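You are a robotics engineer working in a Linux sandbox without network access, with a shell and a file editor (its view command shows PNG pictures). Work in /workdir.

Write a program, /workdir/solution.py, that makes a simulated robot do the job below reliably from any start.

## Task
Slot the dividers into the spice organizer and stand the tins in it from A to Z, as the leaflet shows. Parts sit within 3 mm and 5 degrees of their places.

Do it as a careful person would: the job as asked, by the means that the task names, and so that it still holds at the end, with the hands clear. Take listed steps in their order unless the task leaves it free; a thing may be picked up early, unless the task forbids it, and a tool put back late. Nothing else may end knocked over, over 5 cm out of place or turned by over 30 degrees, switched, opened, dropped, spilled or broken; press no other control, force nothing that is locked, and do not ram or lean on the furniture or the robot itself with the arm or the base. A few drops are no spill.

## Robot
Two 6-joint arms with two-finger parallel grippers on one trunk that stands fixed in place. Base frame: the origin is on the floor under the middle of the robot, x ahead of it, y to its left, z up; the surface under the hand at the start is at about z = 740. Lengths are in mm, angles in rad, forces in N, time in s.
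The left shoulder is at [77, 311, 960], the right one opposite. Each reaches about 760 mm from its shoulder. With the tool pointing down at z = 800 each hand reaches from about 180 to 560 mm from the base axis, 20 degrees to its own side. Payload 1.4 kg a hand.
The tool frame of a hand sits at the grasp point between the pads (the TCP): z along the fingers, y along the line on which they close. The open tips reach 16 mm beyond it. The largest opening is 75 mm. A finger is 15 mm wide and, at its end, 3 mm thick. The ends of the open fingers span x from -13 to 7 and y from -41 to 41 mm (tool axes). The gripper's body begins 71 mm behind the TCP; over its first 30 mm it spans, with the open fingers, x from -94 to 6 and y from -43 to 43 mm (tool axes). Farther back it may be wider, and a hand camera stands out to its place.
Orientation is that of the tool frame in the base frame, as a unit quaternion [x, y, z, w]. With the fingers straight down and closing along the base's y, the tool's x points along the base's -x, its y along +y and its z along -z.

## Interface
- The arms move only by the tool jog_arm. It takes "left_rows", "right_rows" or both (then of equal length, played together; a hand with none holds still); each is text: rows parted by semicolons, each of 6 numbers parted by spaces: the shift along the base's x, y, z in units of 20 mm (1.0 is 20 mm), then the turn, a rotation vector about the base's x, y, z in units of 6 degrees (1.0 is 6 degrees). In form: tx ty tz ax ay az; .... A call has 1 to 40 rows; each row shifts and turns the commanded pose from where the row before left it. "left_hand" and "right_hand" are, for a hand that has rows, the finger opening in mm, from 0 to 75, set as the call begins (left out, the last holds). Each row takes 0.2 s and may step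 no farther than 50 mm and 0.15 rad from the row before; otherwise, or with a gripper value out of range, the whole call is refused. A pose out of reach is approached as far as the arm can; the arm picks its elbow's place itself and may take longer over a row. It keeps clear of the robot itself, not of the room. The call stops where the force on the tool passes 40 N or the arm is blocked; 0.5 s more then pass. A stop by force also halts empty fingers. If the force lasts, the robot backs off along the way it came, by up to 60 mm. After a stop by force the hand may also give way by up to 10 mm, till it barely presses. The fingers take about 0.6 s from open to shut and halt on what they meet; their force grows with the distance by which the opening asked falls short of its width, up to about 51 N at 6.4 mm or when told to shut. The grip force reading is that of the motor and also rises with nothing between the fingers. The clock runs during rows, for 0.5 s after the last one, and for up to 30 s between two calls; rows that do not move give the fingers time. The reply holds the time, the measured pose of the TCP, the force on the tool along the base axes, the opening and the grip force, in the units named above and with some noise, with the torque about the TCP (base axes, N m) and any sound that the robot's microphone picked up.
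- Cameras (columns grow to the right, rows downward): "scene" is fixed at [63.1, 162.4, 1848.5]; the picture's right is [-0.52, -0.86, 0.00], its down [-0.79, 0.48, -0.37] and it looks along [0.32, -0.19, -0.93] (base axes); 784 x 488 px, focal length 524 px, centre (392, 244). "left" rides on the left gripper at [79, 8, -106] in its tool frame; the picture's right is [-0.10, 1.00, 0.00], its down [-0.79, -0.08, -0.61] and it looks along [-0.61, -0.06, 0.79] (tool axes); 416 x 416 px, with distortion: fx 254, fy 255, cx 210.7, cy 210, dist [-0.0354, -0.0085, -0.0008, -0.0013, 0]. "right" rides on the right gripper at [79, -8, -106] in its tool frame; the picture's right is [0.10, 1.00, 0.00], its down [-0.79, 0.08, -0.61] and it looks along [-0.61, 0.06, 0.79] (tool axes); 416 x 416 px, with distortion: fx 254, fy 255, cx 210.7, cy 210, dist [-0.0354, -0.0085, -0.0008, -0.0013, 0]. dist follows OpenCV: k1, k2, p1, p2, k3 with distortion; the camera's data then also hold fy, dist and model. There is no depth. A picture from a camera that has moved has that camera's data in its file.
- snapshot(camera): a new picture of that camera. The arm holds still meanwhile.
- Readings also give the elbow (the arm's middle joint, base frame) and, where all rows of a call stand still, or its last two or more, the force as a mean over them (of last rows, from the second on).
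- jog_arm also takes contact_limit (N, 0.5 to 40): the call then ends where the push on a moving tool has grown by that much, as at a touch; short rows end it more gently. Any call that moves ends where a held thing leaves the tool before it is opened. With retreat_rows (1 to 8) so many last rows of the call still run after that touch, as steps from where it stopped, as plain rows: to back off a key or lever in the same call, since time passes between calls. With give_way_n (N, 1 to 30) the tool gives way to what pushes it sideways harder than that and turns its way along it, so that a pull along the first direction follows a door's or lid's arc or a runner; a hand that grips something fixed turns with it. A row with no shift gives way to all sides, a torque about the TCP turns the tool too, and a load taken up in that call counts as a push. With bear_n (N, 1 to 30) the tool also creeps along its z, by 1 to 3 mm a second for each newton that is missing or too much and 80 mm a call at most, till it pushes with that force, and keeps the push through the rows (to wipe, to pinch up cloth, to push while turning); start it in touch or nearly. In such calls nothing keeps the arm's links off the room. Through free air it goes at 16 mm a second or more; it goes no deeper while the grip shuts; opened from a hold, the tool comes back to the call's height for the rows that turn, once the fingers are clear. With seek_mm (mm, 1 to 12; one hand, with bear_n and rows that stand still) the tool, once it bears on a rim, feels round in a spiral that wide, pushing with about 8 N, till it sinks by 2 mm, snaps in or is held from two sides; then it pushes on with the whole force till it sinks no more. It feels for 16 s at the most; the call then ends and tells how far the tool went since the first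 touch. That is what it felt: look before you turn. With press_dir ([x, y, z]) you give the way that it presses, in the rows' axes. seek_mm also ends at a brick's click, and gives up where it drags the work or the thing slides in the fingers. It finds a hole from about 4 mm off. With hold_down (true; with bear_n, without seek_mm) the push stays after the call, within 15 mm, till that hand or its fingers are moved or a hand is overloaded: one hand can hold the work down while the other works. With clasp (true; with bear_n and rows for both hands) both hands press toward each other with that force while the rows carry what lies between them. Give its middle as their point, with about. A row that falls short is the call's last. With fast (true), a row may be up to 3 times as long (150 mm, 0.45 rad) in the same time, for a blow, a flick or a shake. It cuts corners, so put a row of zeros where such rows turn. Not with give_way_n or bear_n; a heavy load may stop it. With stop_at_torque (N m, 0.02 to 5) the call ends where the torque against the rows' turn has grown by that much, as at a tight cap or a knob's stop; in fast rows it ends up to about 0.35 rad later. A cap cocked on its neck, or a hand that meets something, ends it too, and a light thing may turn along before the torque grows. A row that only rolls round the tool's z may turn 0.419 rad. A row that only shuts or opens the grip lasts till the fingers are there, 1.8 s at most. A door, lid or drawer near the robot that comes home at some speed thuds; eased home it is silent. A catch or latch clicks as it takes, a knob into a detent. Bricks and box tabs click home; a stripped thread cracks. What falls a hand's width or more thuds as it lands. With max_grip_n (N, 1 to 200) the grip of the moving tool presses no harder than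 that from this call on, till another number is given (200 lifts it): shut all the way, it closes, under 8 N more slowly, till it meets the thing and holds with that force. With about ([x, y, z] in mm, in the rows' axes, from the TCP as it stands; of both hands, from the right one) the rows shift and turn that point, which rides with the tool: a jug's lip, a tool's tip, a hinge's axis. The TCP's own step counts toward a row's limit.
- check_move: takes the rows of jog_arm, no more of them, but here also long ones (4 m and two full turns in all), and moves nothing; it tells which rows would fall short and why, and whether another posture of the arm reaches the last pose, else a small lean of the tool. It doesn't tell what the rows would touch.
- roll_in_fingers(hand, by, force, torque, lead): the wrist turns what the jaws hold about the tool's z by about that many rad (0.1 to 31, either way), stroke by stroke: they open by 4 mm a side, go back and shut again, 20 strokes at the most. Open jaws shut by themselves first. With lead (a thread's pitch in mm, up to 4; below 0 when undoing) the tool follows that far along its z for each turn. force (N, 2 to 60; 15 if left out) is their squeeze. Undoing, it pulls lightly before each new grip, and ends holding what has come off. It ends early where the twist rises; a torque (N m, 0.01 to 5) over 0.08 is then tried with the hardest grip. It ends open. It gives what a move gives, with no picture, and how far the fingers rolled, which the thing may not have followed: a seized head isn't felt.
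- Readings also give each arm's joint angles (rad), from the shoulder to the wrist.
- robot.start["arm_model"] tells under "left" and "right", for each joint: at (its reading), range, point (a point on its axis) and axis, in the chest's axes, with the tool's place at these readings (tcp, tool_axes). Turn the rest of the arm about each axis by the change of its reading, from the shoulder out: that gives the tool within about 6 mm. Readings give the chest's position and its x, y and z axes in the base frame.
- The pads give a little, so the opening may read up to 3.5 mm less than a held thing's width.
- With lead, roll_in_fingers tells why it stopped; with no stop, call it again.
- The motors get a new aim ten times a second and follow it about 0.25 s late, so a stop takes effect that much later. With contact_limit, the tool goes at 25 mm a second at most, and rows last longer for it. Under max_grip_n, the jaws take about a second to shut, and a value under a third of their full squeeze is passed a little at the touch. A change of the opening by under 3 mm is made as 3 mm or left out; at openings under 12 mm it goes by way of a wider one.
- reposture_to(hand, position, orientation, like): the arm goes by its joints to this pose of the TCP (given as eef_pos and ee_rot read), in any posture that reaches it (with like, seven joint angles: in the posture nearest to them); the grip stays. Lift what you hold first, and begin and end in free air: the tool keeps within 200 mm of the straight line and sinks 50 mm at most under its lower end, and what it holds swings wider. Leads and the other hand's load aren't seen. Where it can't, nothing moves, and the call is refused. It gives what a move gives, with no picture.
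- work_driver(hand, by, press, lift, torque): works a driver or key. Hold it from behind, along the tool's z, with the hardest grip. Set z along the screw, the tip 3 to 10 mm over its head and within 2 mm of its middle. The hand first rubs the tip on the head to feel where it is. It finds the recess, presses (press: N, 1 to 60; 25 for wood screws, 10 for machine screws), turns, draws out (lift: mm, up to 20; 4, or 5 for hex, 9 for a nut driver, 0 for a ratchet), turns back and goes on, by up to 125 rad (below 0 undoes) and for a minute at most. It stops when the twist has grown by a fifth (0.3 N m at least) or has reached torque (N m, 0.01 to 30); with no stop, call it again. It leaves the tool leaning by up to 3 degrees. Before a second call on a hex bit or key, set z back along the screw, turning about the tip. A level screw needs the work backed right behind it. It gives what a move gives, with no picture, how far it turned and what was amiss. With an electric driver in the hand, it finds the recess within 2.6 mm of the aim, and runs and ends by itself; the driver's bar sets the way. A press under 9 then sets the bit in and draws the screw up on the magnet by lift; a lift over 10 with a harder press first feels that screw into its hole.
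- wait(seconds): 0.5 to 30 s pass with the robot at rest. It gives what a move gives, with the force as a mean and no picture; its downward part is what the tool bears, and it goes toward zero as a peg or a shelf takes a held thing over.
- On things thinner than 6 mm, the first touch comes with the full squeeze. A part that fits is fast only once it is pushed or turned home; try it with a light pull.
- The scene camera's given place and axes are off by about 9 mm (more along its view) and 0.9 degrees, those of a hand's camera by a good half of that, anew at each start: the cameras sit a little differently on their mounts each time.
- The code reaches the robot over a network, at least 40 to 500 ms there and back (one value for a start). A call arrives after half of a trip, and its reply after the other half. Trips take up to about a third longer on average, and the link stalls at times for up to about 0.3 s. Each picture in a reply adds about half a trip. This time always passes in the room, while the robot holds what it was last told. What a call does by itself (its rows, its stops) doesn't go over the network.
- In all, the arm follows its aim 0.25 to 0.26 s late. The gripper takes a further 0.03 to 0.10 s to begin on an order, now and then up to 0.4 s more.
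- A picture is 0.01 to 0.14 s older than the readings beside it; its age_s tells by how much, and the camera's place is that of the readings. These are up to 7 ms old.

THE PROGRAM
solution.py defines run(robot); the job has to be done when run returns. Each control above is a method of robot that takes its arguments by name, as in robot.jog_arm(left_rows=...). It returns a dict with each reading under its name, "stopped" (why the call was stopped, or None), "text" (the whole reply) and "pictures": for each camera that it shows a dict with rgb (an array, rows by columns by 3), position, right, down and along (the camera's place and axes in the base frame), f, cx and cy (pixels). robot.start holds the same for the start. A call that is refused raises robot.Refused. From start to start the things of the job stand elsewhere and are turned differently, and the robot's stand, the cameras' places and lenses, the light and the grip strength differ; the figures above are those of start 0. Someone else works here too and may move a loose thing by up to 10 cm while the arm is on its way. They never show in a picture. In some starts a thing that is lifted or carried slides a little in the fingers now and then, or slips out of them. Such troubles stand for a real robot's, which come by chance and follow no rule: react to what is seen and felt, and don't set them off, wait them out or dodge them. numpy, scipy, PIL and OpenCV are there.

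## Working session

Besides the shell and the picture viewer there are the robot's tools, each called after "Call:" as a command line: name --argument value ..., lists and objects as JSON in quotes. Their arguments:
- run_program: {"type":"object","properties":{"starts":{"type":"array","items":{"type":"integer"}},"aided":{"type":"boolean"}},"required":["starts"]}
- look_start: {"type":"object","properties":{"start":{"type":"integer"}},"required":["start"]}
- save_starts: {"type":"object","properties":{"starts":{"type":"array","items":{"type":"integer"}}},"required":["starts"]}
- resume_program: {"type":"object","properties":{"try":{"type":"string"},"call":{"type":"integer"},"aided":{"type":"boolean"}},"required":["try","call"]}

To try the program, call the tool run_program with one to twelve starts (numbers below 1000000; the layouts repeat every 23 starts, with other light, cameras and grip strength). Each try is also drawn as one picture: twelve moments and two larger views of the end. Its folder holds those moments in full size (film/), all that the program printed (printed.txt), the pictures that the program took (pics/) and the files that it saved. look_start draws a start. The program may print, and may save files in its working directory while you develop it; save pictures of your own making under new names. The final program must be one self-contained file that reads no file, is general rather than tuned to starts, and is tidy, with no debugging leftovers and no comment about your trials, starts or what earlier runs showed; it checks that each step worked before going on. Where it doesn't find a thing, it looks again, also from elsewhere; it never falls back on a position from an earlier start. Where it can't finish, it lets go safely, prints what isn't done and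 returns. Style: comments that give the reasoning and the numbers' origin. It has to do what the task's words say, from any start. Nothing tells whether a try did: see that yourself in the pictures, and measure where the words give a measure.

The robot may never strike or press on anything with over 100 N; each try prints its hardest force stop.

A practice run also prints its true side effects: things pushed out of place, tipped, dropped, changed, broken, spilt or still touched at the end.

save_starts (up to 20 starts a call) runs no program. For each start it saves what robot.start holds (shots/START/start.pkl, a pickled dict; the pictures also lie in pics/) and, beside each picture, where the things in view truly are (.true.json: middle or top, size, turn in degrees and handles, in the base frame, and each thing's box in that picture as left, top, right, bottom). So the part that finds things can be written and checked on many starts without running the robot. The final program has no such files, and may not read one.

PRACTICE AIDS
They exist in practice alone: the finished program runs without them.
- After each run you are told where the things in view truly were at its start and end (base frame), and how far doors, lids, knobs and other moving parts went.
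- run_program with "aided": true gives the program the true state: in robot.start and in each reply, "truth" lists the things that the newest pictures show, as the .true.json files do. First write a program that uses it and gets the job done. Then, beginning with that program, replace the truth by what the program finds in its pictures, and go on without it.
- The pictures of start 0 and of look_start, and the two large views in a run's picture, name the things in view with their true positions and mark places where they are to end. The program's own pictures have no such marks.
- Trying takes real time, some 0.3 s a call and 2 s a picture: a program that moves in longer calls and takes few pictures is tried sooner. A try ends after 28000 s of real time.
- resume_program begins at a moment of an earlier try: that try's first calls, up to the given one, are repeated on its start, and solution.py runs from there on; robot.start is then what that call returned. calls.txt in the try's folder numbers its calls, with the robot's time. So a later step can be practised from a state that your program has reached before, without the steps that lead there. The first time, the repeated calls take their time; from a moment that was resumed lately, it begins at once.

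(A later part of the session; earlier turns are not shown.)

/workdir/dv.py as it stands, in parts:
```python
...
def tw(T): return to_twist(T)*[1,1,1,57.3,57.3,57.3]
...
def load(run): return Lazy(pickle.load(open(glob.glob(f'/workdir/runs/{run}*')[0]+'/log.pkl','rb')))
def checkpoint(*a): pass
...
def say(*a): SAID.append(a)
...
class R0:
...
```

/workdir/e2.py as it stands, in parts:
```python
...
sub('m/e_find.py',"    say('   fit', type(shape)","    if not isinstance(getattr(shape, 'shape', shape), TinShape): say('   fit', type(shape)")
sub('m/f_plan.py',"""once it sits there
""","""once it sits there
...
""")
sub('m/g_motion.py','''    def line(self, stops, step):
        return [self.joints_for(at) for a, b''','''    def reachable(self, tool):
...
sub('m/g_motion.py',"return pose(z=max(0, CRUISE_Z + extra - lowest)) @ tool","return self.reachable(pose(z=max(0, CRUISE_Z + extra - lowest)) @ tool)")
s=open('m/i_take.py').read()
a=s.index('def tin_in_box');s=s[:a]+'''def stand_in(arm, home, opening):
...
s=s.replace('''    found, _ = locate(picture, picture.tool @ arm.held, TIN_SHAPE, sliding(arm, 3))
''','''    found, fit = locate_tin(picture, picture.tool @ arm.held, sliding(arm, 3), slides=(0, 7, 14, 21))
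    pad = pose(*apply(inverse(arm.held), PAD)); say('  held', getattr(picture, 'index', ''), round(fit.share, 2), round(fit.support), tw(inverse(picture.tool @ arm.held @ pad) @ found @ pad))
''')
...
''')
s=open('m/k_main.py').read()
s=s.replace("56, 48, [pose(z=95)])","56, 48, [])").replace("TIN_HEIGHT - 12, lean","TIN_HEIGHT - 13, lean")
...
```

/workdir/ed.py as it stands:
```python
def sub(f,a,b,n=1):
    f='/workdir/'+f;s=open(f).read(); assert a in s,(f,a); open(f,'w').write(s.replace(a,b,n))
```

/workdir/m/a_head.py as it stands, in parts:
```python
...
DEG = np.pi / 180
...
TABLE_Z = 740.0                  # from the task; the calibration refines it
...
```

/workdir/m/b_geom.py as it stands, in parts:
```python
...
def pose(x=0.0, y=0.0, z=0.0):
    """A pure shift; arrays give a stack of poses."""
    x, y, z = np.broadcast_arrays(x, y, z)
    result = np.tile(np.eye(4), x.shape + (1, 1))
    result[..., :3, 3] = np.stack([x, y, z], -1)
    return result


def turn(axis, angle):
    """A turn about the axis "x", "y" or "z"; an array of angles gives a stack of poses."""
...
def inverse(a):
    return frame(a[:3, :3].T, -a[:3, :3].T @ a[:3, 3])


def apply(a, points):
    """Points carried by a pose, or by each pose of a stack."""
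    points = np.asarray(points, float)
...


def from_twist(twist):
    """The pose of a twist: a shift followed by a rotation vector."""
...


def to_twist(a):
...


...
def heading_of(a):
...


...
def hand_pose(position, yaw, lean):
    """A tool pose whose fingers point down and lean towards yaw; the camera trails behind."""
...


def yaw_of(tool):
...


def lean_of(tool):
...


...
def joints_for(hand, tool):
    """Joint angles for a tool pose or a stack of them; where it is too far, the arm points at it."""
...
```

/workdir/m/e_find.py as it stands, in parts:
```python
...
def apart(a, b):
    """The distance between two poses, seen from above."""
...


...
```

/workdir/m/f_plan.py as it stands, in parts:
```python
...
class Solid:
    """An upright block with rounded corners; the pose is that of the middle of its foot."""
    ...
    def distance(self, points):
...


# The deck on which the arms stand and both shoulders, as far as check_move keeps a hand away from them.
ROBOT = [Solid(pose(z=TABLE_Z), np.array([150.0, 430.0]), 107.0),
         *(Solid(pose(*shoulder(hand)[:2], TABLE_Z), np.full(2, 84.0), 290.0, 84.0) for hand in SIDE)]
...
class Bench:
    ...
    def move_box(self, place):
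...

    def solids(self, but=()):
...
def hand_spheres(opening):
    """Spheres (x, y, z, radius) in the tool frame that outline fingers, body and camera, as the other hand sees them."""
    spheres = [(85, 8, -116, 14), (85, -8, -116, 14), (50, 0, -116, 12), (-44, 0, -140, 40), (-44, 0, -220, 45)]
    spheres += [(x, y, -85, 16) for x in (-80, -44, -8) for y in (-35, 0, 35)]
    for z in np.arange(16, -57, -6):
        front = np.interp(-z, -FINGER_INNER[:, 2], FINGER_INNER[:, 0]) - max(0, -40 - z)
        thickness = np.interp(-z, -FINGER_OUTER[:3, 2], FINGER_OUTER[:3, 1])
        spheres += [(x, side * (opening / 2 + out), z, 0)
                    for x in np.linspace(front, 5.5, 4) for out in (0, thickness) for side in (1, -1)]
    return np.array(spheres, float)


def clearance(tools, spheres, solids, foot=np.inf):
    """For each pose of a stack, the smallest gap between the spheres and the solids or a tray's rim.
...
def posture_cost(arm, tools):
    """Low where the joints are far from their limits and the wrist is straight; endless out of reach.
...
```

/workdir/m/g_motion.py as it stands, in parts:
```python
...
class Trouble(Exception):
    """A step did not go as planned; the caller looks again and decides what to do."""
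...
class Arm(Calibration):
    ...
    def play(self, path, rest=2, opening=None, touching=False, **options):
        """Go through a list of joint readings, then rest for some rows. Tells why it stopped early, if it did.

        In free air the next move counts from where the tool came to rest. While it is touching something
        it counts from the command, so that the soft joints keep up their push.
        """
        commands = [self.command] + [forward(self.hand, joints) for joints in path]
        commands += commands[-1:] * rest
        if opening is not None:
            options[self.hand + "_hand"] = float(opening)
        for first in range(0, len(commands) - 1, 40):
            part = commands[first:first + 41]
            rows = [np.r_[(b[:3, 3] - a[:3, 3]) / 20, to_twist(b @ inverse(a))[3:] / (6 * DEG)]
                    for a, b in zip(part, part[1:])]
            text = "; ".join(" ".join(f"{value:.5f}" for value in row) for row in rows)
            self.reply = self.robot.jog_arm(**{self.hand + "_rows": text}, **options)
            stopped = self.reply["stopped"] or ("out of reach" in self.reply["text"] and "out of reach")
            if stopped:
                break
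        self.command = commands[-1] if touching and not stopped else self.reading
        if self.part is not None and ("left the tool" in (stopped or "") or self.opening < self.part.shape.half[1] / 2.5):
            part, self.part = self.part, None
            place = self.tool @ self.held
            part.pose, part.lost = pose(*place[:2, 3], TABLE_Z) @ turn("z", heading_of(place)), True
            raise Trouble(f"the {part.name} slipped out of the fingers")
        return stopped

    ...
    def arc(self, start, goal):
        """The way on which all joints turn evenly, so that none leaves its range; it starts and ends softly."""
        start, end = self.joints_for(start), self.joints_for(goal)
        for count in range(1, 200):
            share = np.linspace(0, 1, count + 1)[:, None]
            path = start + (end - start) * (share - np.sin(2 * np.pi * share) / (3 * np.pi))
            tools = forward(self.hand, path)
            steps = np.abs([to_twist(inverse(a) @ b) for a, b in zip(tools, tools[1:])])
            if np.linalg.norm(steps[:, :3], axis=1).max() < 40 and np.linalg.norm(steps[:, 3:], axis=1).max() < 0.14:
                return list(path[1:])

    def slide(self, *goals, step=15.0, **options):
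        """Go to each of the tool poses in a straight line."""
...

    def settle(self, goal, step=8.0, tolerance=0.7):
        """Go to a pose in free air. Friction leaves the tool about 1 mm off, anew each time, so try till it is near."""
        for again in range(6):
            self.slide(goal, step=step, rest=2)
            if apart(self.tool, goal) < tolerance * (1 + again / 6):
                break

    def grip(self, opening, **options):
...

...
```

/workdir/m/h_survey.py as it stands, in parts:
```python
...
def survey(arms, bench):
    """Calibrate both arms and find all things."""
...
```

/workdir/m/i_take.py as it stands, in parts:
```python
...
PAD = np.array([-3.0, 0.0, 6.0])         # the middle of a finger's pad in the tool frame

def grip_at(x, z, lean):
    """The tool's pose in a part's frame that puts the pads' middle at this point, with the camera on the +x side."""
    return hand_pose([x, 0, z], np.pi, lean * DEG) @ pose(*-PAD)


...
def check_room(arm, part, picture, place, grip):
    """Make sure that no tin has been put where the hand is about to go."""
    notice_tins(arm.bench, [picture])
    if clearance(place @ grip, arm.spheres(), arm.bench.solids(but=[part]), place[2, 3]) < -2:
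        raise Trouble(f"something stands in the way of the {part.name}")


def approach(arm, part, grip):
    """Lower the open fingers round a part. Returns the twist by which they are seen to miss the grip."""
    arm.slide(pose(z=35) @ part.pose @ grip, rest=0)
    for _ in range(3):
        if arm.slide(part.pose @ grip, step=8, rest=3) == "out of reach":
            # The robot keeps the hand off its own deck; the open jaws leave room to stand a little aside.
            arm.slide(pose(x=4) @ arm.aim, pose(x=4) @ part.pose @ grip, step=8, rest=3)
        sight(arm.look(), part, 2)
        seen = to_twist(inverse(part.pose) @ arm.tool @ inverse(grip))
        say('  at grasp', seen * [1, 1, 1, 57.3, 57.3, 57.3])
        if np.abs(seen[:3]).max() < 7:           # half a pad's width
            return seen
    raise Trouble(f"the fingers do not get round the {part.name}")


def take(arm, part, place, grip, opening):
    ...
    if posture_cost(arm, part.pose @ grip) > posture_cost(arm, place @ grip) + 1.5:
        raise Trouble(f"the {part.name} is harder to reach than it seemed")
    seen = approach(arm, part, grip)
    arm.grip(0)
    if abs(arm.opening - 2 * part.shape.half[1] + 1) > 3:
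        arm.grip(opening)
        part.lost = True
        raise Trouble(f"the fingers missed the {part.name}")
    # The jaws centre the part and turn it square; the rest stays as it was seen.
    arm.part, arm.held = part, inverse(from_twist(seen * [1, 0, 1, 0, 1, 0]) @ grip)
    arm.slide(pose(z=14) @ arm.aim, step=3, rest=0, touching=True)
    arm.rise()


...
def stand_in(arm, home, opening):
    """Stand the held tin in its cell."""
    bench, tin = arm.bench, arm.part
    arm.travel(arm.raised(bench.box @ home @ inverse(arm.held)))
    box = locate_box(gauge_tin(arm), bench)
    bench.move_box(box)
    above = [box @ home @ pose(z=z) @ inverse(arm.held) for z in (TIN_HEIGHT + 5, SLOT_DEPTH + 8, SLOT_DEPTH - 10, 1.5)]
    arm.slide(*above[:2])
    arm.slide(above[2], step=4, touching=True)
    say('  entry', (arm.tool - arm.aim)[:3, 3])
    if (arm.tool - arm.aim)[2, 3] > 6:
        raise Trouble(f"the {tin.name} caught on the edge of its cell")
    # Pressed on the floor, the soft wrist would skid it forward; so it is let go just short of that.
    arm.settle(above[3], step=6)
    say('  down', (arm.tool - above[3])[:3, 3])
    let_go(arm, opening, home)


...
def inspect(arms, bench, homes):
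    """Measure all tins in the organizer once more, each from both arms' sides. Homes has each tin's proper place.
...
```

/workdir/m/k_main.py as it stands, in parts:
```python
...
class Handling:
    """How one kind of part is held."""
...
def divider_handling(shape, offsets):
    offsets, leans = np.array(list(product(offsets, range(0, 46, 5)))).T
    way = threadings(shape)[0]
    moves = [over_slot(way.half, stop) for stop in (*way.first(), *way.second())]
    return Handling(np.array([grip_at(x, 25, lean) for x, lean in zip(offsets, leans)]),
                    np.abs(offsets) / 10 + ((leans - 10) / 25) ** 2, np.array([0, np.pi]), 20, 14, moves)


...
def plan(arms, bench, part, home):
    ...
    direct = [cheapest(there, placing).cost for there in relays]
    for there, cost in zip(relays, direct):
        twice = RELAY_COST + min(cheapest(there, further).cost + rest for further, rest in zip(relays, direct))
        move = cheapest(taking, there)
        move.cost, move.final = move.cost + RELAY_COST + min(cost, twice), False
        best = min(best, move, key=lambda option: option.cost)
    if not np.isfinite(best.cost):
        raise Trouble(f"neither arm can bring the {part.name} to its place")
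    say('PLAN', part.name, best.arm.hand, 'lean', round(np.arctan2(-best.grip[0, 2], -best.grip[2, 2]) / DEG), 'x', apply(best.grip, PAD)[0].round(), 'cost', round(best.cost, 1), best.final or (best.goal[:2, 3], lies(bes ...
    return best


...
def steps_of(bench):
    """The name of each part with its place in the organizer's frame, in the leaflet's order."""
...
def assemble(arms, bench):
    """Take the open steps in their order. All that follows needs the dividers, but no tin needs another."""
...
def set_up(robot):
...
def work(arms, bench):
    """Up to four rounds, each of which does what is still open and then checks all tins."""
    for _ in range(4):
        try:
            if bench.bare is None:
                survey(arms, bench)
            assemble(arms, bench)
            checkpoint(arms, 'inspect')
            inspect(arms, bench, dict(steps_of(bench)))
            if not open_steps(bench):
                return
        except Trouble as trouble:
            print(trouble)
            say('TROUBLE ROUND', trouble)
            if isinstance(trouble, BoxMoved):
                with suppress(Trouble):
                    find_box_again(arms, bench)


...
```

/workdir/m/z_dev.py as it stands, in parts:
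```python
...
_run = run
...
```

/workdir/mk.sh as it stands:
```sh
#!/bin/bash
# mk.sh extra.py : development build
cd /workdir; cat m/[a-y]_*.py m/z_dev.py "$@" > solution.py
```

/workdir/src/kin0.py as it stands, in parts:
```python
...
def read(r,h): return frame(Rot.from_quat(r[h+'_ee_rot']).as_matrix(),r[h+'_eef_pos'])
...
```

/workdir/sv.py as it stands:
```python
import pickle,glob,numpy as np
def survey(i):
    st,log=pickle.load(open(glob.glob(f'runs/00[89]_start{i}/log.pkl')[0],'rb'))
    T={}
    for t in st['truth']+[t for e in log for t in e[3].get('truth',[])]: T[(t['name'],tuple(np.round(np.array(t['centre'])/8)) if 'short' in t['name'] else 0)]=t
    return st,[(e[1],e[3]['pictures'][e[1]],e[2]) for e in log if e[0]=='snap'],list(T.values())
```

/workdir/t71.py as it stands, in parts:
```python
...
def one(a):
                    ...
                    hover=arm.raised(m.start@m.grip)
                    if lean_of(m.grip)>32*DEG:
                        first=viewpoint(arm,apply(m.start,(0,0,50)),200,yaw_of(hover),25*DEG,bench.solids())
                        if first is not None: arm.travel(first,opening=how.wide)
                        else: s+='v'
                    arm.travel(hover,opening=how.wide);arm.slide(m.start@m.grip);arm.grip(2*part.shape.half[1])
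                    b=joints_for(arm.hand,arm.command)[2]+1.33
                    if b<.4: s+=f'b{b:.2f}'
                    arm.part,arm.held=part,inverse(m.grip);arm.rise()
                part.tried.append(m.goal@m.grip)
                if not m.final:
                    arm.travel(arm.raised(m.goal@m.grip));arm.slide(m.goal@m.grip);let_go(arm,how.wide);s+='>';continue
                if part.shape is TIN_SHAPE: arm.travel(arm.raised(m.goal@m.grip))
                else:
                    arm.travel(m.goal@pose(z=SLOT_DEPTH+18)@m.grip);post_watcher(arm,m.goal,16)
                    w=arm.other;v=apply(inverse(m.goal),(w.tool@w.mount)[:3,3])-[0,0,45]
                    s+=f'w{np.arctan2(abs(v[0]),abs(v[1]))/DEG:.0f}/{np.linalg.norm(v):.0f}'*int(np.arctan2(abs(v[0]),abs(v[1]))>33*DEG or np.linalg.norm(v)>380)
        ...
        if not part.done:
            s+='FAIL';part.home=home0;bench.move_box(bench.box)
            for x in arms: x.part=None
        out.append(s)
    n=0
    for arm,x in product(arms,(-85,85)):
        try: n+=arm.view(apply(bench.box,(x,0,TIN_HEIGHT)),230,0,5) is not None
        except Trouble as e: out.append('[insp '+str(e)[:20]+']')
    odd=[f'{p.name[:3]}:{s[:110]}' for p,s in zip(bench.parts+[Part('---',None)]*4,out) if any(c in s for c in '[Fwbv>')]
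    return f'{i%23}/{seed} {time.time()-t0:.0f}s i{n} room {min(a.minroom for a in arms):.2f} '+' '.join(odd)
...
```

```bash
cd /workdir && cat > t80.py <<'E'
from dv import *
from scipy.optimize import least_squares
B,free=pickle.load(open('/tmp/B.pkl','rb'))
B=[b for b in B if b[3]>0 and b[5]<4]
def grp(S): return np.r_[0,0,1,2,2,[3]*9,[4]*(len(S)-14)]
D=[(apply(T,hand_spheres(op)[:,:3]),hand_spheres(op)[:,3]) for h,op,T,*_ in B]
P=np.array([d[0] for d in D]);R=D[0][1];G=grp(R)
def gaps(v,P=P):
    S=[Solid(pose(z=740),np.array([v[0],v[1]]),v[2]),*(Solid(pose(v[3],300*s,740),np.full(2,v[4]),v[5],v[4]) for s in (1,-1))]
    g=np.array([s.distance(P) for s in S])-R-np.r_[v[6:10],16][G]
    return g
f=lambda v:gaps(v).min((0,2))
v0=np.array([150,430,107,60,60,290,8,8,8,8.])
r=least_squares(lambda v:np.r_[f(v),(v-v0)/30],v0,loss='soft_l1',f_scale=2);v=r.x
print(len(B),v,np.percentile(f(v),[0,2,10,25,50,75,90,98,100]))
g=gaps(v);w=g.transpose(1,0,2).reshape(len(B),-1).argmin(1);i,j=np.unravel_index(w,(3,len(R)))
print([(a,b,((i==a)&(G[j]==b)).sum()) for a in range(3) for b in range(5)])
for k in np.argsort(-np.abs(f(v)))[:28]:
    h,op,T=B[k][:3];print(h[0],round(op),T[:3,3].round(),round(yaw_of(T)/DEG),round(lean_of(T)/DEG),'res',f(v)[k].round(),i[k],j[k],P[k,j[k]].round(),hand_spheres(op)[j[k]].round())
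E
python t80.py
```

```text
117 [152.25 424.44 104.68  97.19  23.99 290.    10.64   8.     8.     7.1 ] [-12.93  -6.25  -2.2   -1.35  -0.32   1.13   4.17   9.69  14.47]
[(0, 0, np.int64(41)), (0, 1, np.int64(0)), (0, 2, np.int64(0)), (0, 3, np.int64(3)), (0, 4, np.int64(68)), (1, 0, np.int64(2)), (1, 1, np.int64(0)), (1, 2, np.int64(0)), (1, 3, np.int64(0)), (1, 4, np.int64(2)), (2, 0, np.int64(0)), (2, 1, np.int64(0)), (2, 2, np.int64(0)), (2, 3, np.int64(0)), (2, 4, np.int64(1))]
l 16 [247.  13. 805.] -133 1 res 14.0 0 209 [177. -17. 863.] [-72. -31. -56.   0.]
l 50 [263. 408. 802.] 137 1 res 14.0 0 208 [179. 421. 859.] [-72.  48. -56.   0.]
l 16 [220. 104. 782.] -68 30 res -13.0 0 1 [164. 223. 840.] [  85.   -8. -116.   14.]
l 50 [256. 101. 787.] -131 7 res 11.0 0 209 [178.  84. 852.] [-72. -48. -56.   0.]
r 50 [255.  18. 812.] 55 43 res -9.0 0 0 [168. -94. 839.] [  85.    8. -116.   14.]
r 50 [244. -55. 795.] 113 3 res 7.0 0 208 [173. -11. 854.] [-72.  48. -56.   0.]
r 50 [ 245. -382.  772.] -122 15 res 7.0 0 209 [ 175. -403.  844.] [-72. -48. -56.   0.]
r 50 [ 286. -356.  767.] 33 32 res -7.0 0 0 [ 170. -422.  820.] [  85.    8. -116.   14.]
r 16 [ 284. -211.  791.] -48 42 res 7.0 0 1 [ 184. -112.  820.] [  85.   -8. -116.   14.]
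r 50 [ 270. -543.  809.] -56 49 res 7.0 0 1 [ 183. -428.  820.] [  85.   -8. -116.   14.]
r 50 [303.  69. 778.] -6 21 res 6.0 0 1 [181.  74. 855.] [  85.   -8. -116.   14.]
r 50 [ 265. -331.  817.] -58 44 res 6.0 0 1 [ 183. -214.  840.] [  85.   -8. -116.   14.]
l 50 [239.  69. 809.] -125 4 res 5.0 0 177 [170.  49. 857.] [-60. -46. -44.   0.]
r 50 [227.  96. 822.] 64 37 res -5.0 0 0 [161. -25. 863.] [  85.    8. -116.   14.]
r 50 [287.  11. 768.] 36 34 res -4.0 0 0 [173. -62. 816.] [  85.    8. -116.   14.]
l 16 [203. 123. 779.] 63 1 res 4.0 0 220 [172. 132. 835.] [  6.  31. -56.   0.]
r 50 [ 319. -228.  803.] 6 37 res 4.0 0 0 [ 181. -234.  846.] [  85.    8. -116.   14.]
l 16 [318. 279. 796.] 7 36 res 4.0 0 0 [181. 271. 840.] [  85.    8. -116.   14.]
r 16 [ 221. -126.  790.] 113 11 res 4.0 0 192 [171. -87. 852.] [-66.  31. -50.   0.]
l 16 [310.  76. 787.] -10 28 res 4.0 0 1 [180.  90. 849.] [  85.   -8. -116.   14.]
l 16 [311. -43. 851.] 5 47 res 4.0 0 0 [168. -49. 868.] [  85.    8. -116.   14.]
r 16 [ 205. -268.  769.] 88 5 res -3.0 0 13 [ 170. -266.  854.] [ -8.  35. -85.  16.]
l 16 [215. 117. 802.] -113 9 res 3.0 0 177 [169.  81. 855.] [-60. -29. -44.   0.]
r 50 [176. 140. 829.] -8 1 res -3.0 0 109 [165. 107. 843.] [  6. -34. -14.   0.]
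l 50 [261. 283. 865.] 11 36 res -3.0 1 0 [125. 264. 909.] [  85.    8. -116.   14.]
r 50 [295. 281. 808.] 36 53 res -3.0 0 0 [174. 203. 810.] [  85.    8. -116.   14.]
r 50 [176.  90. 853.] 10 1 res -3.0 0 44 [165. 117. 843.] [ 6. 28. 10.  0.]
r 16 [303. 164. 775.] 14 24 res 3.0 0 0 [180. 141. 845.] [  85.    8. -116.   14.]
```

```bash
cd /workdir && grep -H "slipped" runs/*/log.txt | grep '!!' | cut -c1-260; ls runs | tr '\n' ' '
```

```text
runs/030_start0/log.txt:!! at call 420 z [ 243.42 -172.78  966.36] the short divider slipped out of the fingers | stopped in row 9 (right hand): the held thing left the tool; the commanded pose is now the measured one | ['heard: thud, thud']
runs/031_start0/log.txt:!! at call 422 z [ 405.29 -278.54  884.55] the anise tin slipped out of the fingers | stopped in row 6 (right hand): the held thing left the tool; the commanded pose is now the measured one | []
runs/044_start9/log.txt:!! at call 560 z [485.95 171.6  884.91] the turmeric tin slipped out of the fingers | stopped in row 7 (left hand): the held thing left the tool; the commanded pose is now the measured one | []
runs/045_start47/log.txt:!! at call 268 z [486.3  -40.55 903.19] the basil tin slipped out of the fingers | stopped in row 8 (right hand): the held thing left the tool; the commanded pose is now the measured one | []
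runs/045_start53/log.txt:!! at call 417 z [415.27 -76.18 908.61] the mace tin slipped out of the fingers | stopped in row 7 (right hand): the held thing left the tool; the commanded pose is now the measured one | []
runs/045_start61/log.txt:!! at call 501 z [575.46 166.72 904.26] the pepper tin slipped out of the fingers | stopped in row 12 (left hand): the held thing left the tool; the commanded pose is now the measured one | []
003_start4 004_start0 005_start0 006_start0 006_start14 006_start21 007_start21 008_start23 008_start24 008_start25 008_start26 008_start27 008_start28 008_start29 008_start30 008_start31 008_start32 008_start33 008_start34 009_start35 009_start36 009_start37 009_start38 009_start39 009_start40 009_start41 009_start42 009_start43 009_start44 009_start45 010_start0 011_start0 012_start0 013_start0 014_start0 015_start0 016_start0 017_start0 018_start0 019_start0 020_start0 021_start0 022_start0 022_start10 022_start14 023_start0 023_start10 023_start14 024_start10 025_start10 026_start10 027_start0 027_start10 028_start0 028_start10 029_start0 030_start0 031_start0 032_start0 032_start3 032_start7 033_start7 034_start1 034_start2 034_start3 034_start4 034_start5 034_start6 035_start4 036_start3 037_start1 038_start7 039_start7 040_start14 040_start18 040_start3 040_start4 040_start5 040_start6 041_start4 042_start14 042_start4 043_start4 044_start11 044_start13 044_start4 044_start6 044_start8 044_start9 045_start46 045_start47 045_start48 045_start53 045_start56 045_start58 045_start61 046_start58 
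```

```bash
cd /workdir && for r in 044_start9:560 045_start47:268 045_start53:417 045_start61:501; do d=${r%:*}; n=${r#*:}; echo == $d; grep -B4 -A14 "at call $n " runs/$d/log.txt | cut -c1-170; grep "^#$((n-1)) \|^#$((n-2)) " runs/$d/moves.txt | cut -c1-150; done; grep -c . runs/045_start47/calls.txt; grep "^ *268" runs/045_start47/calls.txt | cut -c1-900; grep -h "held" runs/04[45]*/log.txt | grep -v ends | awk '{print}' | sed 's/.*\[//;s/\]//' | awk '{ if ($3<-2.5 || $3>2.5) print }' | head -30
```

```text
== 044_start9
  SEEN turmeric tin [491.47 170.66 742.38] vote 0.36 other 0.0 14
   sight 178 0.4 48 [-0.93  0.42  0.11]
   sight 179 0.33 39 [ 0.14 -0.72  0.31]
  at grasp [-0.1   1.32 -1.6   0.06  0.24 -0.14]
!! at call 560 z [485.95 171.6  884.91] the turmeric tin slipped out of the fingers | stopped in row 7 (left hand): the held thing left the tool; the commanded pose is no
TROUBLE the turmeric tin slipped out of the fingers
  SEEN turmeric tin [493.12 171.2  741.78] vote 0.38 other 0.0 2
PLAN turmeric tin right lean 45 x 0.0 cost 4.5 True [493.12 171.2 ]
  SEEN turmeric tin [494.91 171.19 742.92] vote 0.69 other 0.0 2
   sight 184 0.47 56 [ 0.28  0.09 -0.36]
   sight 185 0.43 51 [ 1.11 -0.41  0.71]
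  at grasp [-0.82  0.72 -1.37  0.07  0.27 -0.14]
  held 186 0.55 49 [ 2.81 -0.02  0.33 -0.3  -3.24 -0.  ]
   fit BoxShape 186 0.5 207 [ 0.04 -0.35 -1.08  0.    0.05 -0.19]
  entry [-0.58 -0.29 -0.37]
  down [0.59 0.17 1.04]
PLAN turmeric tin right lean 5 x 0.0 cost 3.6 True [ 373.71 -230.42]
   fit BoxShape 187 0.55 169 [ 0.44 -0.32 -0.76  0.07 -0.45  0.27]
   inbox 187 0.43 44
#558 1068 l take 0  lag [ 0.  -0.1  0.2] 0.2 F [-0.5 -0.7  0.5] w 38.9  
#559 1069 l take 5 T lag [-1.9  0.7 -3. ] 0.3 F [ 1.4 -0.7 -3.7] w 38.9  
== 045_start47
  SEEN basil tin [350.71  11.17 742.82] vote 0.84 other 0.01 0
   sight 103 0.55 65 [ 0.09 -0.08  0.08]
   sight 104 0.45 54 [0.05 0.94 0.12]
  at grasp [ 0.24 -0.01 -0.58  0.11 -0.26  0.24]
!! at call 268 z [486.3  -40.55 903.19] the basil tin slipped out of the fingers | stopped in row 8 (right hand): the held thing left the tool; the commanded pose is now 
TROUBLE the basil tin slipped out of the fingers
  SEEN fennel tin [ 615.89 -187.86  741.63] vote 0.6 other 0.05 9
  SEEN mace tin [747.18 281.03 742.37] vote 0.1 other 0.01 15
  SEEN turmeric tin [310.21 120.67 743.02] vote 0.53 other 0.08 9
  SEEN mace tin [743.3  294.39 742.63] vote 0.16 other 0.01 14
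  SEEN turmeric tin [310.37 131.63 742.42] vote 0.45 other 0.03 11
  SEEN turmeric tin [309.26 120.65 742.01] vote 0.36 other 0.04 11
  LYING [443.81 -64.37 808.72] 0.27 0.01 [0.06 0.07]
  SEEN oregano tin [553.98 348.35 741.66] vote 0.25 other 0.01 9
  SEEN mace tin [733.51 301.63 742.13] vote 0.15 other 0.0 11
TROUBLE the basil tin is nowhere to be seen
TROUBLE GIVEN UP basil tin
CHECKPOINT 327 chili tin pic 133 t 830
PLAN chili tin right lean 20 x 0.0 cost 2.0 True [ 525.6  -446.25]
#266 644 r take 5 T lag [-0.3  0.7 -0.8] 0.3 F [ 0.2  0.4 -2.3] w 38.5  
#267 647 r rise 7  lag [-0.9  0.1 -1.2] 0.4 F [-0.2  0.4 -1.9] w 38.5  
== 045_start53
  SEEN mace tin [ 305.47 -165.18  742.67] vote 0.54 other 0.01 4
   sight 144 0.53 63 [ 0.07 -0.1   0.19]
   sight 145 0.51 61 [-1.25  0.86 -1.16]
  at grasp [ 1.71 -0.98  0.26 -0.1   0.21  0.12]
!! at call 417 z [415.27 -76.18 908.61] the mace tin slipped out of the fingers | stopped in row 7 (right hand): the held thing left the tool; the commanded pose is now t
TROUBLE the mace tin slipped out of the fingers
  LYING [313.26 -62.48 761.69] 0.97 0.96 [0.23 0.01]
PLAN mace tin right lean 60 x 0.0 cost 7.1 True [347.11 -72.8 ]
   sight 150 0.51 51 [ 3.29 -0.02  0.95]
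!! stop 430 out of reach
!! stop 431 out of reach
!! stop 432 out of reach
   sight 151 0.5 51 [-1.11 -0.3  -0.9 ]
  at grasp [45.69  0.82 -2.76  0.17  0.15  0.18]
!! stop 434 out of reach
!! stop 435 out of reach
   sight 152 0.49 48 [0.04 0.99 1.04]
  at grasp [18.46  0.42 -5.25  0.1   0.1   0.32]
!! stop 437 out of reach
#415 859 r take 5 T lag [-0.8  0.4 -1.4] 0.2 F [ 0.7  0.7 -1.2] w 38.4  
#416 862 r rise 7  lag [-0.4 -0.5 -1.7] 0.2 F [ 0.9 -0.8 -1.3] w 38.4  
== 045_start61
  SEEN pepper tin [582.64 427.39 737.87] vote 0.67 other 0.01 1
   sight 153 0.5 59 [-0.17 -0.17 -0.17]
   sight 154 0.47 56 [-0.23 -0.89 -0.19]
  at grasp [-1.06  0.71  1.09  0.04 -0.07 -0.01]
!! at call 501 z [575.46 166.72 904.26] the pepper tin slipped out of the fingers | stopped in row 12 (left hand): the held thing left the tool; the commanded pose is now
TROUBLE the pepper tin slipped out of the fingers
  LYING [590.31 541.77 761.34] 0.89 0.08 [0.01 0.01]
  LYING [877.38 179.05 765.68] 0.73 0.08 [0.01 0.  ]
  LYING [650.41 235.32 758.64] 0.73 0.54 [0.19 0.02]
PLAN pepper tin left lean 125 x 0.0 cost 22.8 (array([342.5 , -99.69]), np.True_) [616.61 233.55]
   sight 161 0.52 53 [-1.18 -2.18  1.87]
   sight 162 0.59 64 [-0.16  1.56 -1.42]
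  at grasp [-0.56 -1.43  1.51  0.44 -0.06 -0.17]
  held 163 0.65 49 [-0.53  0.1  -0.09 -0.22 -0.11  0.  ]
TROUBLE something stands in the way of the pepper tin
PLAN pepper tin left lean 125 x 0.0 cost 21.1 (array([327.5 , -54.69]), np.True_) [617.09 234.14]
  held 164 0.64 48 [ 0.05  0.02 -0.11 -0.07  0.01 -0.  ]
TROUBLE something stands in the way of the pepper tin
PLAN pepper tin left lean 125 x 0.0 cost 22.9 (array([342.5 , -99.69]), np.True_) [617.09 234.14]
#499 980 l rise 8  lag [-1.1  1.3 -5.5] 0.5 F [ 0.4  0.6 -1.4] w 38.4  
#500 986 r travel 26  lag [-0.   0.2  0. ] 0.2 F [ 0.3 -0.9  0.9] w 48.3  
878
268 649.2 s jog_arm
-3.65 -0.34 -2.74  0.26 -2.81 -0.  
 6.14  0.01  5.13 -0.26 -0.59  0.  
 4.77  0.33  4.75  0.17 -0.06  0.  
 5.48 -0.16  4.79 -0.37 -0.79 -0.  
 4.23 -0.02  4.01 -0.2  -1.37  0.  

-5.56  0.72 -5.1  -0.01 -4.3  -0.  

 -7.51  -0.65 -22.63  -0.24   6.99  -0.  
-4.61  0.51 -7.59 -0.14 -3.75  0.  
-2.04  0.05  2.78 -0.23 -0.42  0.  
 -2.47   0.06 -11.61   0.2   -2.8   -0.  
 3.25  0.17  4.83  0.38 -4.74 -0.  
-6.29 -0.5  -2.56 -0.49 10.85  0.  
-2.75  0.46 -2.92 -0.11 -0.63  0.  

 -1.52  -0.03 -10.67  -0.23  -0.1   -0.  
-0.52 -0.56  3.36 -0.29  2.03 -0.  
-0.51 -0.24 -9.88  0.37 -0.56  0.  
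-3.25 -0.13 -4.58 -0.22 -1.44  0.  
-7.43 -0.84 -5.84 -0.05 -4.42 -0.  
-2.29  0.11 -5.77  0.36 -0.93  0.  

 2.84 -0.8  -8.74 -0.13 -7.75  0.  
-1.34  0.63 10.19 -0.6   6.16 -0.  
```

```bash
cd /workdir && cat ed.py && cat m/e_find.py && cat x8.py
```

```text
def sub(f,a,b,n=1):
    f='/workdir/'+f;s=open(f).read(); assert a in s,(f,a); open(f,'w').write(s.replace(a,b,n))


# ---------------------------------------------------------------- finding things

EMPTY_BOX, TIN_SHAPE, DISTANT_TIN, LEAFLET_SHAPE = BoxShape(), NearTinShape(), TinShape(), LeafletShape()
SHORT_SHAPE, LONG_SHAPE = DividerShape(long=False), DividerShape(long=True)
MAP_X, MAP_Y = (165.0, 900.0), (-850.0, 560.0)      # the part of the table that is searched


def on_table(points):
    x, y = points[..., 0], points[..., 1]
    return (x > MAP_X[0]) & (x < MAP_X[1]) & (y > MAP_Y[0]) & (y < MAP_Y[1])


def table_grid(step, z):
    x, y = np.meshgrid(np.arange(*MAP_X, step), np.arange(*MAP_Y, step), indexing="ij")
    return np.stack([x, y, np.full(x.shape, z)], -1)


def locate(picture, guess, shape, spread, search=True):
    """The pose near the guess at which the shape lies on the picture's edges, and the fit."""
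    fit = fit_edges(picture, inverse(picture.camera) @ guess, shape, spread, search)
    if not isinstance(getattr(shape, 'shape', shape), TinShape): say('   fit', type(shape).__name__, getattr(picture, 'index', ''), round(fit.share, 2), round(fit.support), tw(inverse(guess) @ picture.camera @ fit.pose))
    return picture.camera @ fit.pose, fit


def best_of(picture, guesses, shape, spread):
    """The same from several guesses."""
    return max((locate(picture, guess, shape, spread) for guess in guesses), key=lambda outcome: outcome[1].support)


def locate_tin(picture, guess, spread, shape=TIN_SHAPE, slides=(0,)):
    """The same for a near tin. Its rings are easily taken for each other, so the search starts several times."""
    toward = np.arctan2(*apply(inverse(guess), picture.camera[:3, 3])[1::-1])
    guesses = [guess @ pose(*ring(nearer, -slide, toward)) for nearer, slide in product((0, -4, 4), slides)]
    return best_of(picture, guesses, shape, spread)


def refined(pictures, guess, shape, spread):
    """The upright pose near the guess on which the three pictures that show it best agree, and how well it fits."""
    def shown(picture):
        eye = apply(inverse(guess), picture.camera[:3, 3])
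        return picture.shows(picture.pixels_of(apply(guess, shape.edges(eye)[:, 0]))).sum() / np.linalg.norm(eye)

    found = [locate(picture, guess, shape, spread) for picture in sorted(pictures, key=shown)[-3:]]
    twist = np.median([to_twist(inverse(guess) @ place) for place, _ in found], 0)
    return levelled(guess @ from_twist(twist)), np.median([fit.share for _, fit in found])


def apart(a, b):
    """The distance between two poses, seen from above."""
    return np.linalg.norm(a[..., :2, 3] - b[..., :2, 3], axis=-1)


def within(place, half, points):
    """Which points lie over the rectangle with these half sides round the pose."""
    return (np.abs(apply(inverse(place), points)[..., :2]) < half).all(-1)


def colours_at(picture, points):
    pixels = picture.pixels_of(np.reshape(points, (1, -1, 3)))
    return picture.sample(pixels)[picture.shows(pixels)]


def likeness(rgb, ratios, widths):
    """1 for the colour with these ratios, falling to 0 for others."""
    return np.exp(-0.5 * (((colour_ratios(rgb) - ratios) / widths) ** 2).sum(-1))


BOX_WOOD = (0.24, 0.62)      # its colour ratios


def guess_box(picture):
    """The place where the organizer's outline best fits yellow wood in this picture, and its score."""
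    step = 6.0
    grid = table_grid(step, TABLE_Z + 0.7 * BOX_RIM)
    pixels = picture.pixels_of(grid)
    wood = np.minimum(2 * likeness(picture.sample(pixels), BOX_WOOD, (0.11, 0.2)), 1)
    votes = ((wood - 0.4) * picture.shows(pixels)).astype(np.float32)
    around = np.stack(np.meshgrid(*[np.arange(-40, 41) * step] * 2, indexing="ij"), -1)
    best = (0.0, None)
    for heading in np.arange(0, 180, 4) * DEG:
        outside = (np.abs(around @ turn("z", heading)[:2, :2]) - BOX_HALF).max(-1)
        outline = (outside < 4) - 0.7 * ((outside > 10) & (outside < 34))
        score = cv2.filter2D(votes, -1, outline.astype(np.float32), borderType=cv2.BORDER_CONSTANT)
        at = np.unravel_index(score.argmax(), score.shape)
        if score[at] > best[0]:
            best = (score[at], pose(*grid[at][:2], TABLE_Z) @ turn("z", heading))
    return best


def carved(pictures, maps, grid):
    """High where the maps of all pictures that show a point of the grid are high there."""
    total, count = np.zeros(grid.shape[:2], np.float32), np.zeros(grid.shape[:2], np.float32)
    for picture, image in zip(pictures, maps):
        pixels = picture.pixels_of(grid)
        weight = picture.shows(pixels) * (300 / np.linalg.norm(grid - picture.camera[:3, 3], axis=-1)) ** 4
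        total += weight * np.log(picture.sample(pixels, image) + 0.1)
        count += weight
    return (np.exp(total / (count + 1e-6)) - 0.1).clip(0) * (count > 0.05)


BAR_STEP = 2.5


def bar_scores(image, half_length, half_width, flank):
    """For each point of a map the best match with a bar that has empty flanks, and that bar's heading."""
    step = BAR_STEP
    size = int((half_length + 2 * flank) / step) + 1
    around = np.stack(np.meshgrid(*[np.arange(-size, size + 1) * step] * 2, indexing="ij"), -1)
    best, headings = np.zeros(image.shape, np.float32), np.zeros(image.shape)
    for heading in np.arange(0, np.pi, min(5 / half_length, 0.06)):
        along, across = np.moveaxis(np.abs(around @ turn("z", heading)[:2, :2]), -1, 0)
        core = np.clip(half_width + step / 2 - across, 0, step) * (along < half_length)
        ends = (across < half_width + step / 2) & (along > half_length + 2) & (along < half_length + 2 * flank)
        sides = (np.abs(across - half_width - flank) < flank / 2) & (along < half_length)
        left = around @ turn("z", heading)[:2, 1] > 0
        bars = [core / core.sum() - 2 * sides * half / sides.sum() - 0.3 * ends / ends.sum() for half in (left, ~left)]
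        score = np.minimum(*[cv2.filter2D(image, -1, np.float32(bar), borderType=cv2.BORDER_CONSTANT) for bar in bars])
        headings[score > best] = heading
        best = np.maximum(best, score)
    return best, headings


def red_wood_map(pictures):
    """A grid on the table, and a map of it that is high only where there is red wood at every height of a divider."""
    maps = [DividerShape.likeness(picture.rgb).astype(np.float32) for picture in pictures]
    layers = [carved(pictures, maps, table_grid(BAR_STEP, TABLE_Z + TRAY_FLOOR + z)) for z in (14, 26, 38)]
    return table_grid(BAR_STEP, TABLE_Z + TRAY_FLOOR), np.sqrt(np.prod(layers, 0))


def find_dividers(pictures, grid, wood, shape, most):
    """Poses of standing dividers of this shape, each with a vote from 0 to 1."""
    score, headings = bar_scores(wood, shape.half[0], DIVIDER_HALF, 10.0)
    found = []
    for _ in range(most + 6):
        at = np.unravel_index(score.argmax(), score.shape)
        if len(found) == most or score[at] < 0.15:
            break
        guess = pose(*grid[at]) @ turn("z", headings[at])
        place, share = refined(pictures, guess, shape, spread_of((4, 2, 1), (0.1, 0.1, 1.5)))
        # A short one may be a piece of the long one, unless both its ends are in view with no wood beyond them.
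        ends = [place @ pose(side * (shape.half[0] + 20), 0, DIVIDER_HEIGHT) for side in (1, -1)]
        shown = all(any(picture.shows(picture.pixels_of(end[:3, 3])) for picture in pictures) for end in ends)
        beyond = max(wood[within(end, (10, 3), grid)].mean() if on_table(end[:3, 3]) else 0 for end in ends)
        whole = shown and beyond < 0.5 * score[at]
        say('  bar', round(score[at], 2), round(share, 2), whole, round(beyond, 2), place[:3, 3], round(heading_of(place) / DEG))
        if whole and share > 0.3 and score[at] * share > 0.12:
            found.append((place, score[at]))
        score[within(guess, shape.half + [15, 14], grid)] = 0
    return found
import glob
def main(robot):
    robot.n=N0
    arms,bench=restore(robot,glob.glob(f'/workdir/runs/{RUN}*/cp{N0}.pkl')[0])
    work(arms,bench)
    for a in arms: a.park()
```

```bash
cd /workdir && cat > /tmp/e.py <<'E'
from ed import sub
sub('m/f_plan.py','''# The deck on which the arms stand and both shoulders, as far as check_move keeps a hand away from them.
ROBOT = [Solid(pose(z=TABLE_Z), np.array([150.0, 430.0]), 107.0),''','''# The deck on which the arms stand and both shoulders, as far as check_move keeps a finger away from them.
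ROBOT = [Solid(pose(z=TABLE_Z), np.array([168.0, 442.0]), 122.0),''')
sub('m/f_plan.py','''    spheres += [(x, y, -85, 16) for x in (-80, -44, -8) for y in (-35, 0, 35)]
''','''    spheres += [(x, y, -85, 16) for x in (-80, -44, -8) for y in (-35, 0, 35)] + [(-80, y, -62, 6) for y in (-42, 42)]
''')
sub('m/g_motion.py','''        for again in range(6):
            self.slide(goal, step=step, rest=2)
            if apart(self.tool, goal) < tolerance * (1 + again / 6):
                break''','''        for again in range(6):
            if self.slide(goal, step=step, rest=2) or apart(self.tool, goal) < tolerance * (1 + again / 6):
                break''')
sub('m/g_motion.py','''        if stopped:
            reached =''','''        if stopped and (stopped != "out of reach" or np.linalg.norm((self.tool - goal)[:3, 3]) > 8):
            reached =''')
sub('m/g_motion.py','''        start, end = self.joints_for(start), self.joints_for(goal)
''','''        start, end = self.joints_for(start), self.joints_for(goal)
        pace = 1.0 if self.part is None else 0.4     # a load is carried gently, so that it is not flung if it slips
''')
sub('m/g_motion.py','''            if np.linalg.norm(steps[:, :3], axis=1).max() < 40 and np.linalg.norm(steps[:, 3:], axis=1).max() < 0.14:''','''            if (np.linalg.norm(steps.reshape(-1, 2, 3), axis=2) < pace * np.array([40, 0.14])).all():''')
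sub('m/g_motion.py','''        for count in range(1, 200):''','''        for count in range(1, 400):''')
sub('m/i_take.py','''arm.bench.solids(but=[part]), place[2, 3]) < -2:''','''arm.bench.solids(but=[part]), foot=-np.inf) < -2:''')
sub('m/i_take.py','''    arm.slide(*above[:2])
    arm.slide(above[2], step=4, touching=True)
    say('  entry', (arm.tool - arm.aim)[:3, 3])
    if (arm.tool - arm.aim)[2, 3] > 6:
        raise Trouble(f"the {tin.name} caught on the edge of its cell")
    # Pressed on the floor, the soft wrist would skid it forward; so it is let go just short of that.
    arm.settle(above[3], step=6)
    say('  down', (arm.tool - above[3])[:3, 3])
''','''    arm.slide(above[0], rest=0)
    for stop in above[1:3]:
        arm.slide(stop, step=6, touching=True)
        say('  entry', (arm.tool - stop)[:3, 3])
        if (arm.tool - stop)[2, 3] > 6:
            raise Trouble(f"the {tin.name} caught on something over its cell")
    # Pressed on the floor, the soft wrist would skid it forward; so it is let go just short of that.
    arm.settle(above[3], step=6)
    say('  down', (arm.tool - above[3])[:3, 3])
    if (arm.tool - above[3])[2, 3] > 8:
        raise Trouble(f"the {tin.name} does not get down to the floor")
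''')
sub('m/k_main.py','''    """Up to four rounds, each of which does what is still open and then checks all tins."""
    for _ in range(4):
        try:
            if bench.bare is None:
                survey(arms, bench)
            assemble(arms, bench)
            checkpoint(arms, 'inspect')
            inspect(arms, bench, dict(steps_of(bench)))
''','''    """Do what is open, check all tins, and put right what the check found; up to three times over."""
    checks = 0
    for _ in range(7):
        try:
            if bench.bare is None:
                survey(arms, bench)
            assemble(arms, bench)
            if checks == 3:
                return
            checkpoint(arms, 'inspect')
            inspect(arms, bench, dict(steps_of(bench)))
            checks += 1
''')
E
python /tmp/e.py && ./mk.sh && time python t71.py 'range(23)' '[1]'
```

```text
0/1 16s i4 room 0.19 
1/1 12s i4 room 0.26 
2/1 15s i4 room 0.19 
3/1 14s i4 room 0.16 sho:r5>l25
4/1 14s i4 room 0.24 
5/1 16s i4 room 0.17 
6/1 16s i4 room 0.24 
7/1 12s i4 room 0.25 lon:r10w30/380 gin:l5>r10
8/1 13s i4 room 0.20 
9/1 15s i4 room 0.20 
10/1 13s i4 room 0.23 sho:[neither arm can bring th][neither arm can bring th][neither arm can bring th][neither arm can bring th][neith sho:r5w50/347
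11/1 11s i4 room 0.20 
12/1 14s i4 room 0.21 
13/1 12s i4 room 0.25 
14/1 16s i4 room 0.20 sho:r10>l20 fen:r69b0.32.r25
15/1 15s i4 room 0.26 mac:l10>r20
16/1 13s i4 room 0.26 
17/1 14s i4 room 0.26 gin:l30>r20
18/1 17s i4 room 0.23 sum:l65>r20
19/1 16s i4 room 0.23 mac:l45>r15
20/1 11s i4 room 0.25 
21/1 12s i4 room 0.26 
22/1 14s i4 room 0.21 tur:l50>r10
real	2m47.879s
user	4m53.106s
sys	0m27.874s
```

```bash
cd /workdir && cat > /tmp/e.py <<'E'
from ed import sub
sub('m/i_take.py','''def grip_at(x, z, lean):
    """The tool's pose in a part's frame that puts the pads' middle at this point, with the camera on the +x side."""
    return hand_pose([x, 0, z], np.pi, lean * DEG) @ pose(*-PAD)
''','''def grip_at(x, z, lean, roll=0):
    """The tool's pose in a part's frame that puts the pads' middle at this point, with the camera on the +x side."""
    return pose(x, 0, z) @ turn("x", roll * DEG) @ hand_pose(np.zeros(3), np.pi, lean * DEG) @ pose(*-PAD)


def squared(grip):
    """What becomes of a grip as the jaws centre the part and turn it square."""
    x, _, z = apply(grip, PAD)
    return grip_at(x, z, np.arctan2(-grip[0, 2], -grip[2, 2]) / DEG)
''')
sub('m/i_take.py','''    # The jaws centre the part and turn it square; the rest stays as it was seen.
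    arm.part, arm.held = part, inverse(from_twist(seen * [1, 0, 1, 0, 1, 0]) @ grip)
''','''    arm.part, arm.held = part, inverse(squared(seen))
''')
sub('m/i_take.py','''Returns the twist by which they are seen to miss the grip."""''','''Returns the grip as it is seen to be."""''')
sub('m/i_take.py','''        seen = to_twist(inverse(part.pose) @ arm.tool @ inverse(grip))
        say('  at grasp', seen * [1, 1, 1, 57.3, 57.3, 57.3])
        if np.abs(seen[:3]).max() < 7:           # half a pad's width
''','''        seen = inverse(part.pose) @ arm.tool
        say('  at grasp', tw(seen @ inverse(grip)))
        if np.abs(seen - grip)[:3, 3].max() < 7:         # half a pad's width
''')
sub('m/k_main.py','''    offsets, leans = np.array(list(product(offsets, range(0, 46, 5)))).T
''','''    """Close to the robot's deck the hand has to roll aside; the divider then follows the pads as they shut."""
    grips = np.array([*product(offsets, [25], range(0, 46, 5), [0]), *product(offsets, [25], (0, 10, 20), (12, -12))])
    offsets, _, leans, rolls = np.abs(grips.T)
''')
sub('m/k_main.py','''    return Handling(np.array([grip_at(x, 25, lean) for x, lean in zip(offsets, leans)]),
                    np.abs(offsets) / 10 + ((leans - 10) / 25) ** 2, np.array([0, np.pi]), 20, 14, moves)''','''    return Handling(np.array([grip_at(*grip) for grip in grips]), offsets / 10 + ((leans - 10) / 25) ** 2 + rolls / 4,
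                    np.array([0, np.pi]), 20, 14, moves)''')
sub('m/k_main.py',"""'x', apply(best.grip, PAD)[0].round(),""","""'x', apply(best.grip, PAD)[0].round(), 'roll', round(np.arcsin(best.grip[1, 2]) / DEG),""")
sub('t71.py','arm.part,arm.held=part,inverse(m.grip)','arm.part,arm.held=part,inverse(squared(m.grip));s+="R"*int(abs(m.grip[1,2])>.1)')
sub('t71.py',"'[Fwbv>'","'[FwbvR>'")
E
python /tmp/e.py && ./mk.sh && time python t71.py '(3,10,14,6,7)' '[1,2,3]'
cat > x16.py <<'E'
# stop once a slipped part has been dealt with
_bring=bring
class Enough(Exception): pass
def bring(arms,bench,part,home):
    _bring(arms,bench,part,home)
    if 'slipped' in open('log.txt').read(): raise Enough
def main(robot):
    try: _run(robot)
    except Enough: pass
E
./mk.sh x16.py
```

```text
3/1 14s i4 room 0.16 sho:r5>l25
3/2 15s i4 room 0.20 sho:r5>l25 sho:r5>l30
3/3 14s i4 room 0.22 sho:r5>l30
10/1 13s i4 room 0.23 sho:[neither arm can bring th][neither arm can bring th][neither arm can bring th][neither arm can bring th][neith sho:r5w50/347
10/2 13s i4 room 0.23 sho:r12Rw50/387 sho:r5w50/347
10/3 15s i4 room 0.17 sho:[neither arm can bring th][neither arm can bring th][neither arm can bring th][neither arm can bring th][neith sho:r0w50/327
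14/1 16s i4 room 0.20 sho:r10>l20 fen:r69b0.32.r25
14/2 16s i4 room 0.18 sho:r10>l15 fen:r69b0.36.r25
14/3 16s i4 room 0.19 sho:r10>l20 fen:r73b0.29.r25
6/1 16s i4 room 0.24 
6/2 15s i4 room 0.22 
6/3 15s i4 room 0.22 
7/1 13s i4 room 0.25 lon:r10w30/380 gin:l5>r10
7/2 13s i4 room 0.22 gin:l10>r10
7/3 13s i4 room 0.26 gin:l10>r10
real	1m53.613s
user	3m20.284s
sys	0m15.442s
```

```bash
cd /workdir && cat > t81.py <<'E'
from dv import *
box,leaf,bare,poses=pickle.load(open('/tmp/scene33.pkl','rb'))
arms,bench=set_up(R0);bench.move_box(box)
for p,q in zip(bench.parts,poses): p.pose=q
for p in bench.parts[:6]: print(p.pose[:3,3],heading_of(p.pose)/DEG)
p=min(bench.parts[:5],key=lambda p:p.pose[0,3]);arm=arms[1]
for roll in (0,12,20,30):
  for z in (25,30):
    out=[]
    for yaw,x,lean,s in product((0,np.pi),(0,15,28),(0,10,20,30,45),(1,-1)):
        T=p.pose@turn('z',yaw)@grip_at(x,z,lean,s*roll);S=hand_spheres(20)
        c=max(posture_cost(arm,T),posture_cost(arm,pose(z=99)@T))
        if np.isfinite(c): out.append((round(float(min(clearance(T,S,ROBOT),clearance(T,S,bench.solids(but=[p])[:-3]))),1),[round(float(clearance(T,S,[r],-1e3)),1) for r in ROBOT[::2]],round(float(clearance(T,S,bench.solids(but=[p])[:-3])),1),round(yaw),x,lean,s,round(float(c),1)))
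    print(roll,z,sorted(out)[-2:])
E
python t81.py
```

```text
[ 204. -375.  744.] -89.0
[ 240. -375.  744.] -89.0
[ 276. -374.  744.] -89.0
[ 312. -373.  744.] -89.0
[ 348. -373.  744.] -89.0
[ 348. -481.  744.] 1.0
0 25 [(-14.8, [-14.8, 9.1], 13.7, 0, 0, 10, -1, 2.7), (-14.8, [-14.8, 9.1], 13.7, 0, 0, 10, 1, 2.7)]
0 30 [(-12.8, [-12.8, 35.6], 17.1, 3, 0, 0, -1, 0.3), (-12.8, [-12.8, 35.6], 17.1, 3, 0, 0, 1, 0.3)]
12 25 [(4.8, [4.8, 31.7], 9.0, 0, 15, 10, -1, 2.3), (5.0, [5.0, 51.7], 9.6, 3, 0, 0, 1, 0.2)]
12 30 [(5.8, [5.8, 43.6], 12.1, 3, 0, 10, 1, 0.3), (6.4, [6.4, 51.7], 12.5, 3, 0, 0, 1, 0.2)]
20 25 [(5.3, [17.8, 49.9], 5.3, 3, 15, 10, 1, 0.3), (5.3, [18.1, 55.7], 5.3, 3, 0, 10, 1, 0.3)]
20 30 [(8.7, [14.9, 54.7], 8.7, 3, 15, 0, 1, 0.3), (8.7, [17.5, 61.2], 8.7, 3, 0, 0, 1, 0.3)]
30 25 [(1.0, [20.6, 51.1], 1.0, 0, 15, 0, -1, 0.8), (1.0, [20.9, 53.2], 1.0, 0, 28, 0, -1, 0.9)]
30 30 [(3.2, [20.2, 59.2], 3.2, 0, 15, 10, -1, 1.1), (3.2, [20.4, 62.2], 3.2, 0, 28, 10, -1, 1.4)]
```

```bash
cd /workdir && python - <<'E'
from ed import sub
sub('m/k_main.py','*product(offsets, [25], (0, 10, 20), (12, -12))','*product(offsets, [28], (0, 10, 20), (17, -17))')
E
python t71.py '(10,)' '[1,3]'; ./mk.sh x16.py
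```

```text
10/1 12s i4 room 0.23 sho:r17Rw60/347 sho:r5w50/347
10/3 13s i4 room 0.17 sho:r20Rw50/347 sho:r0w50/327
```

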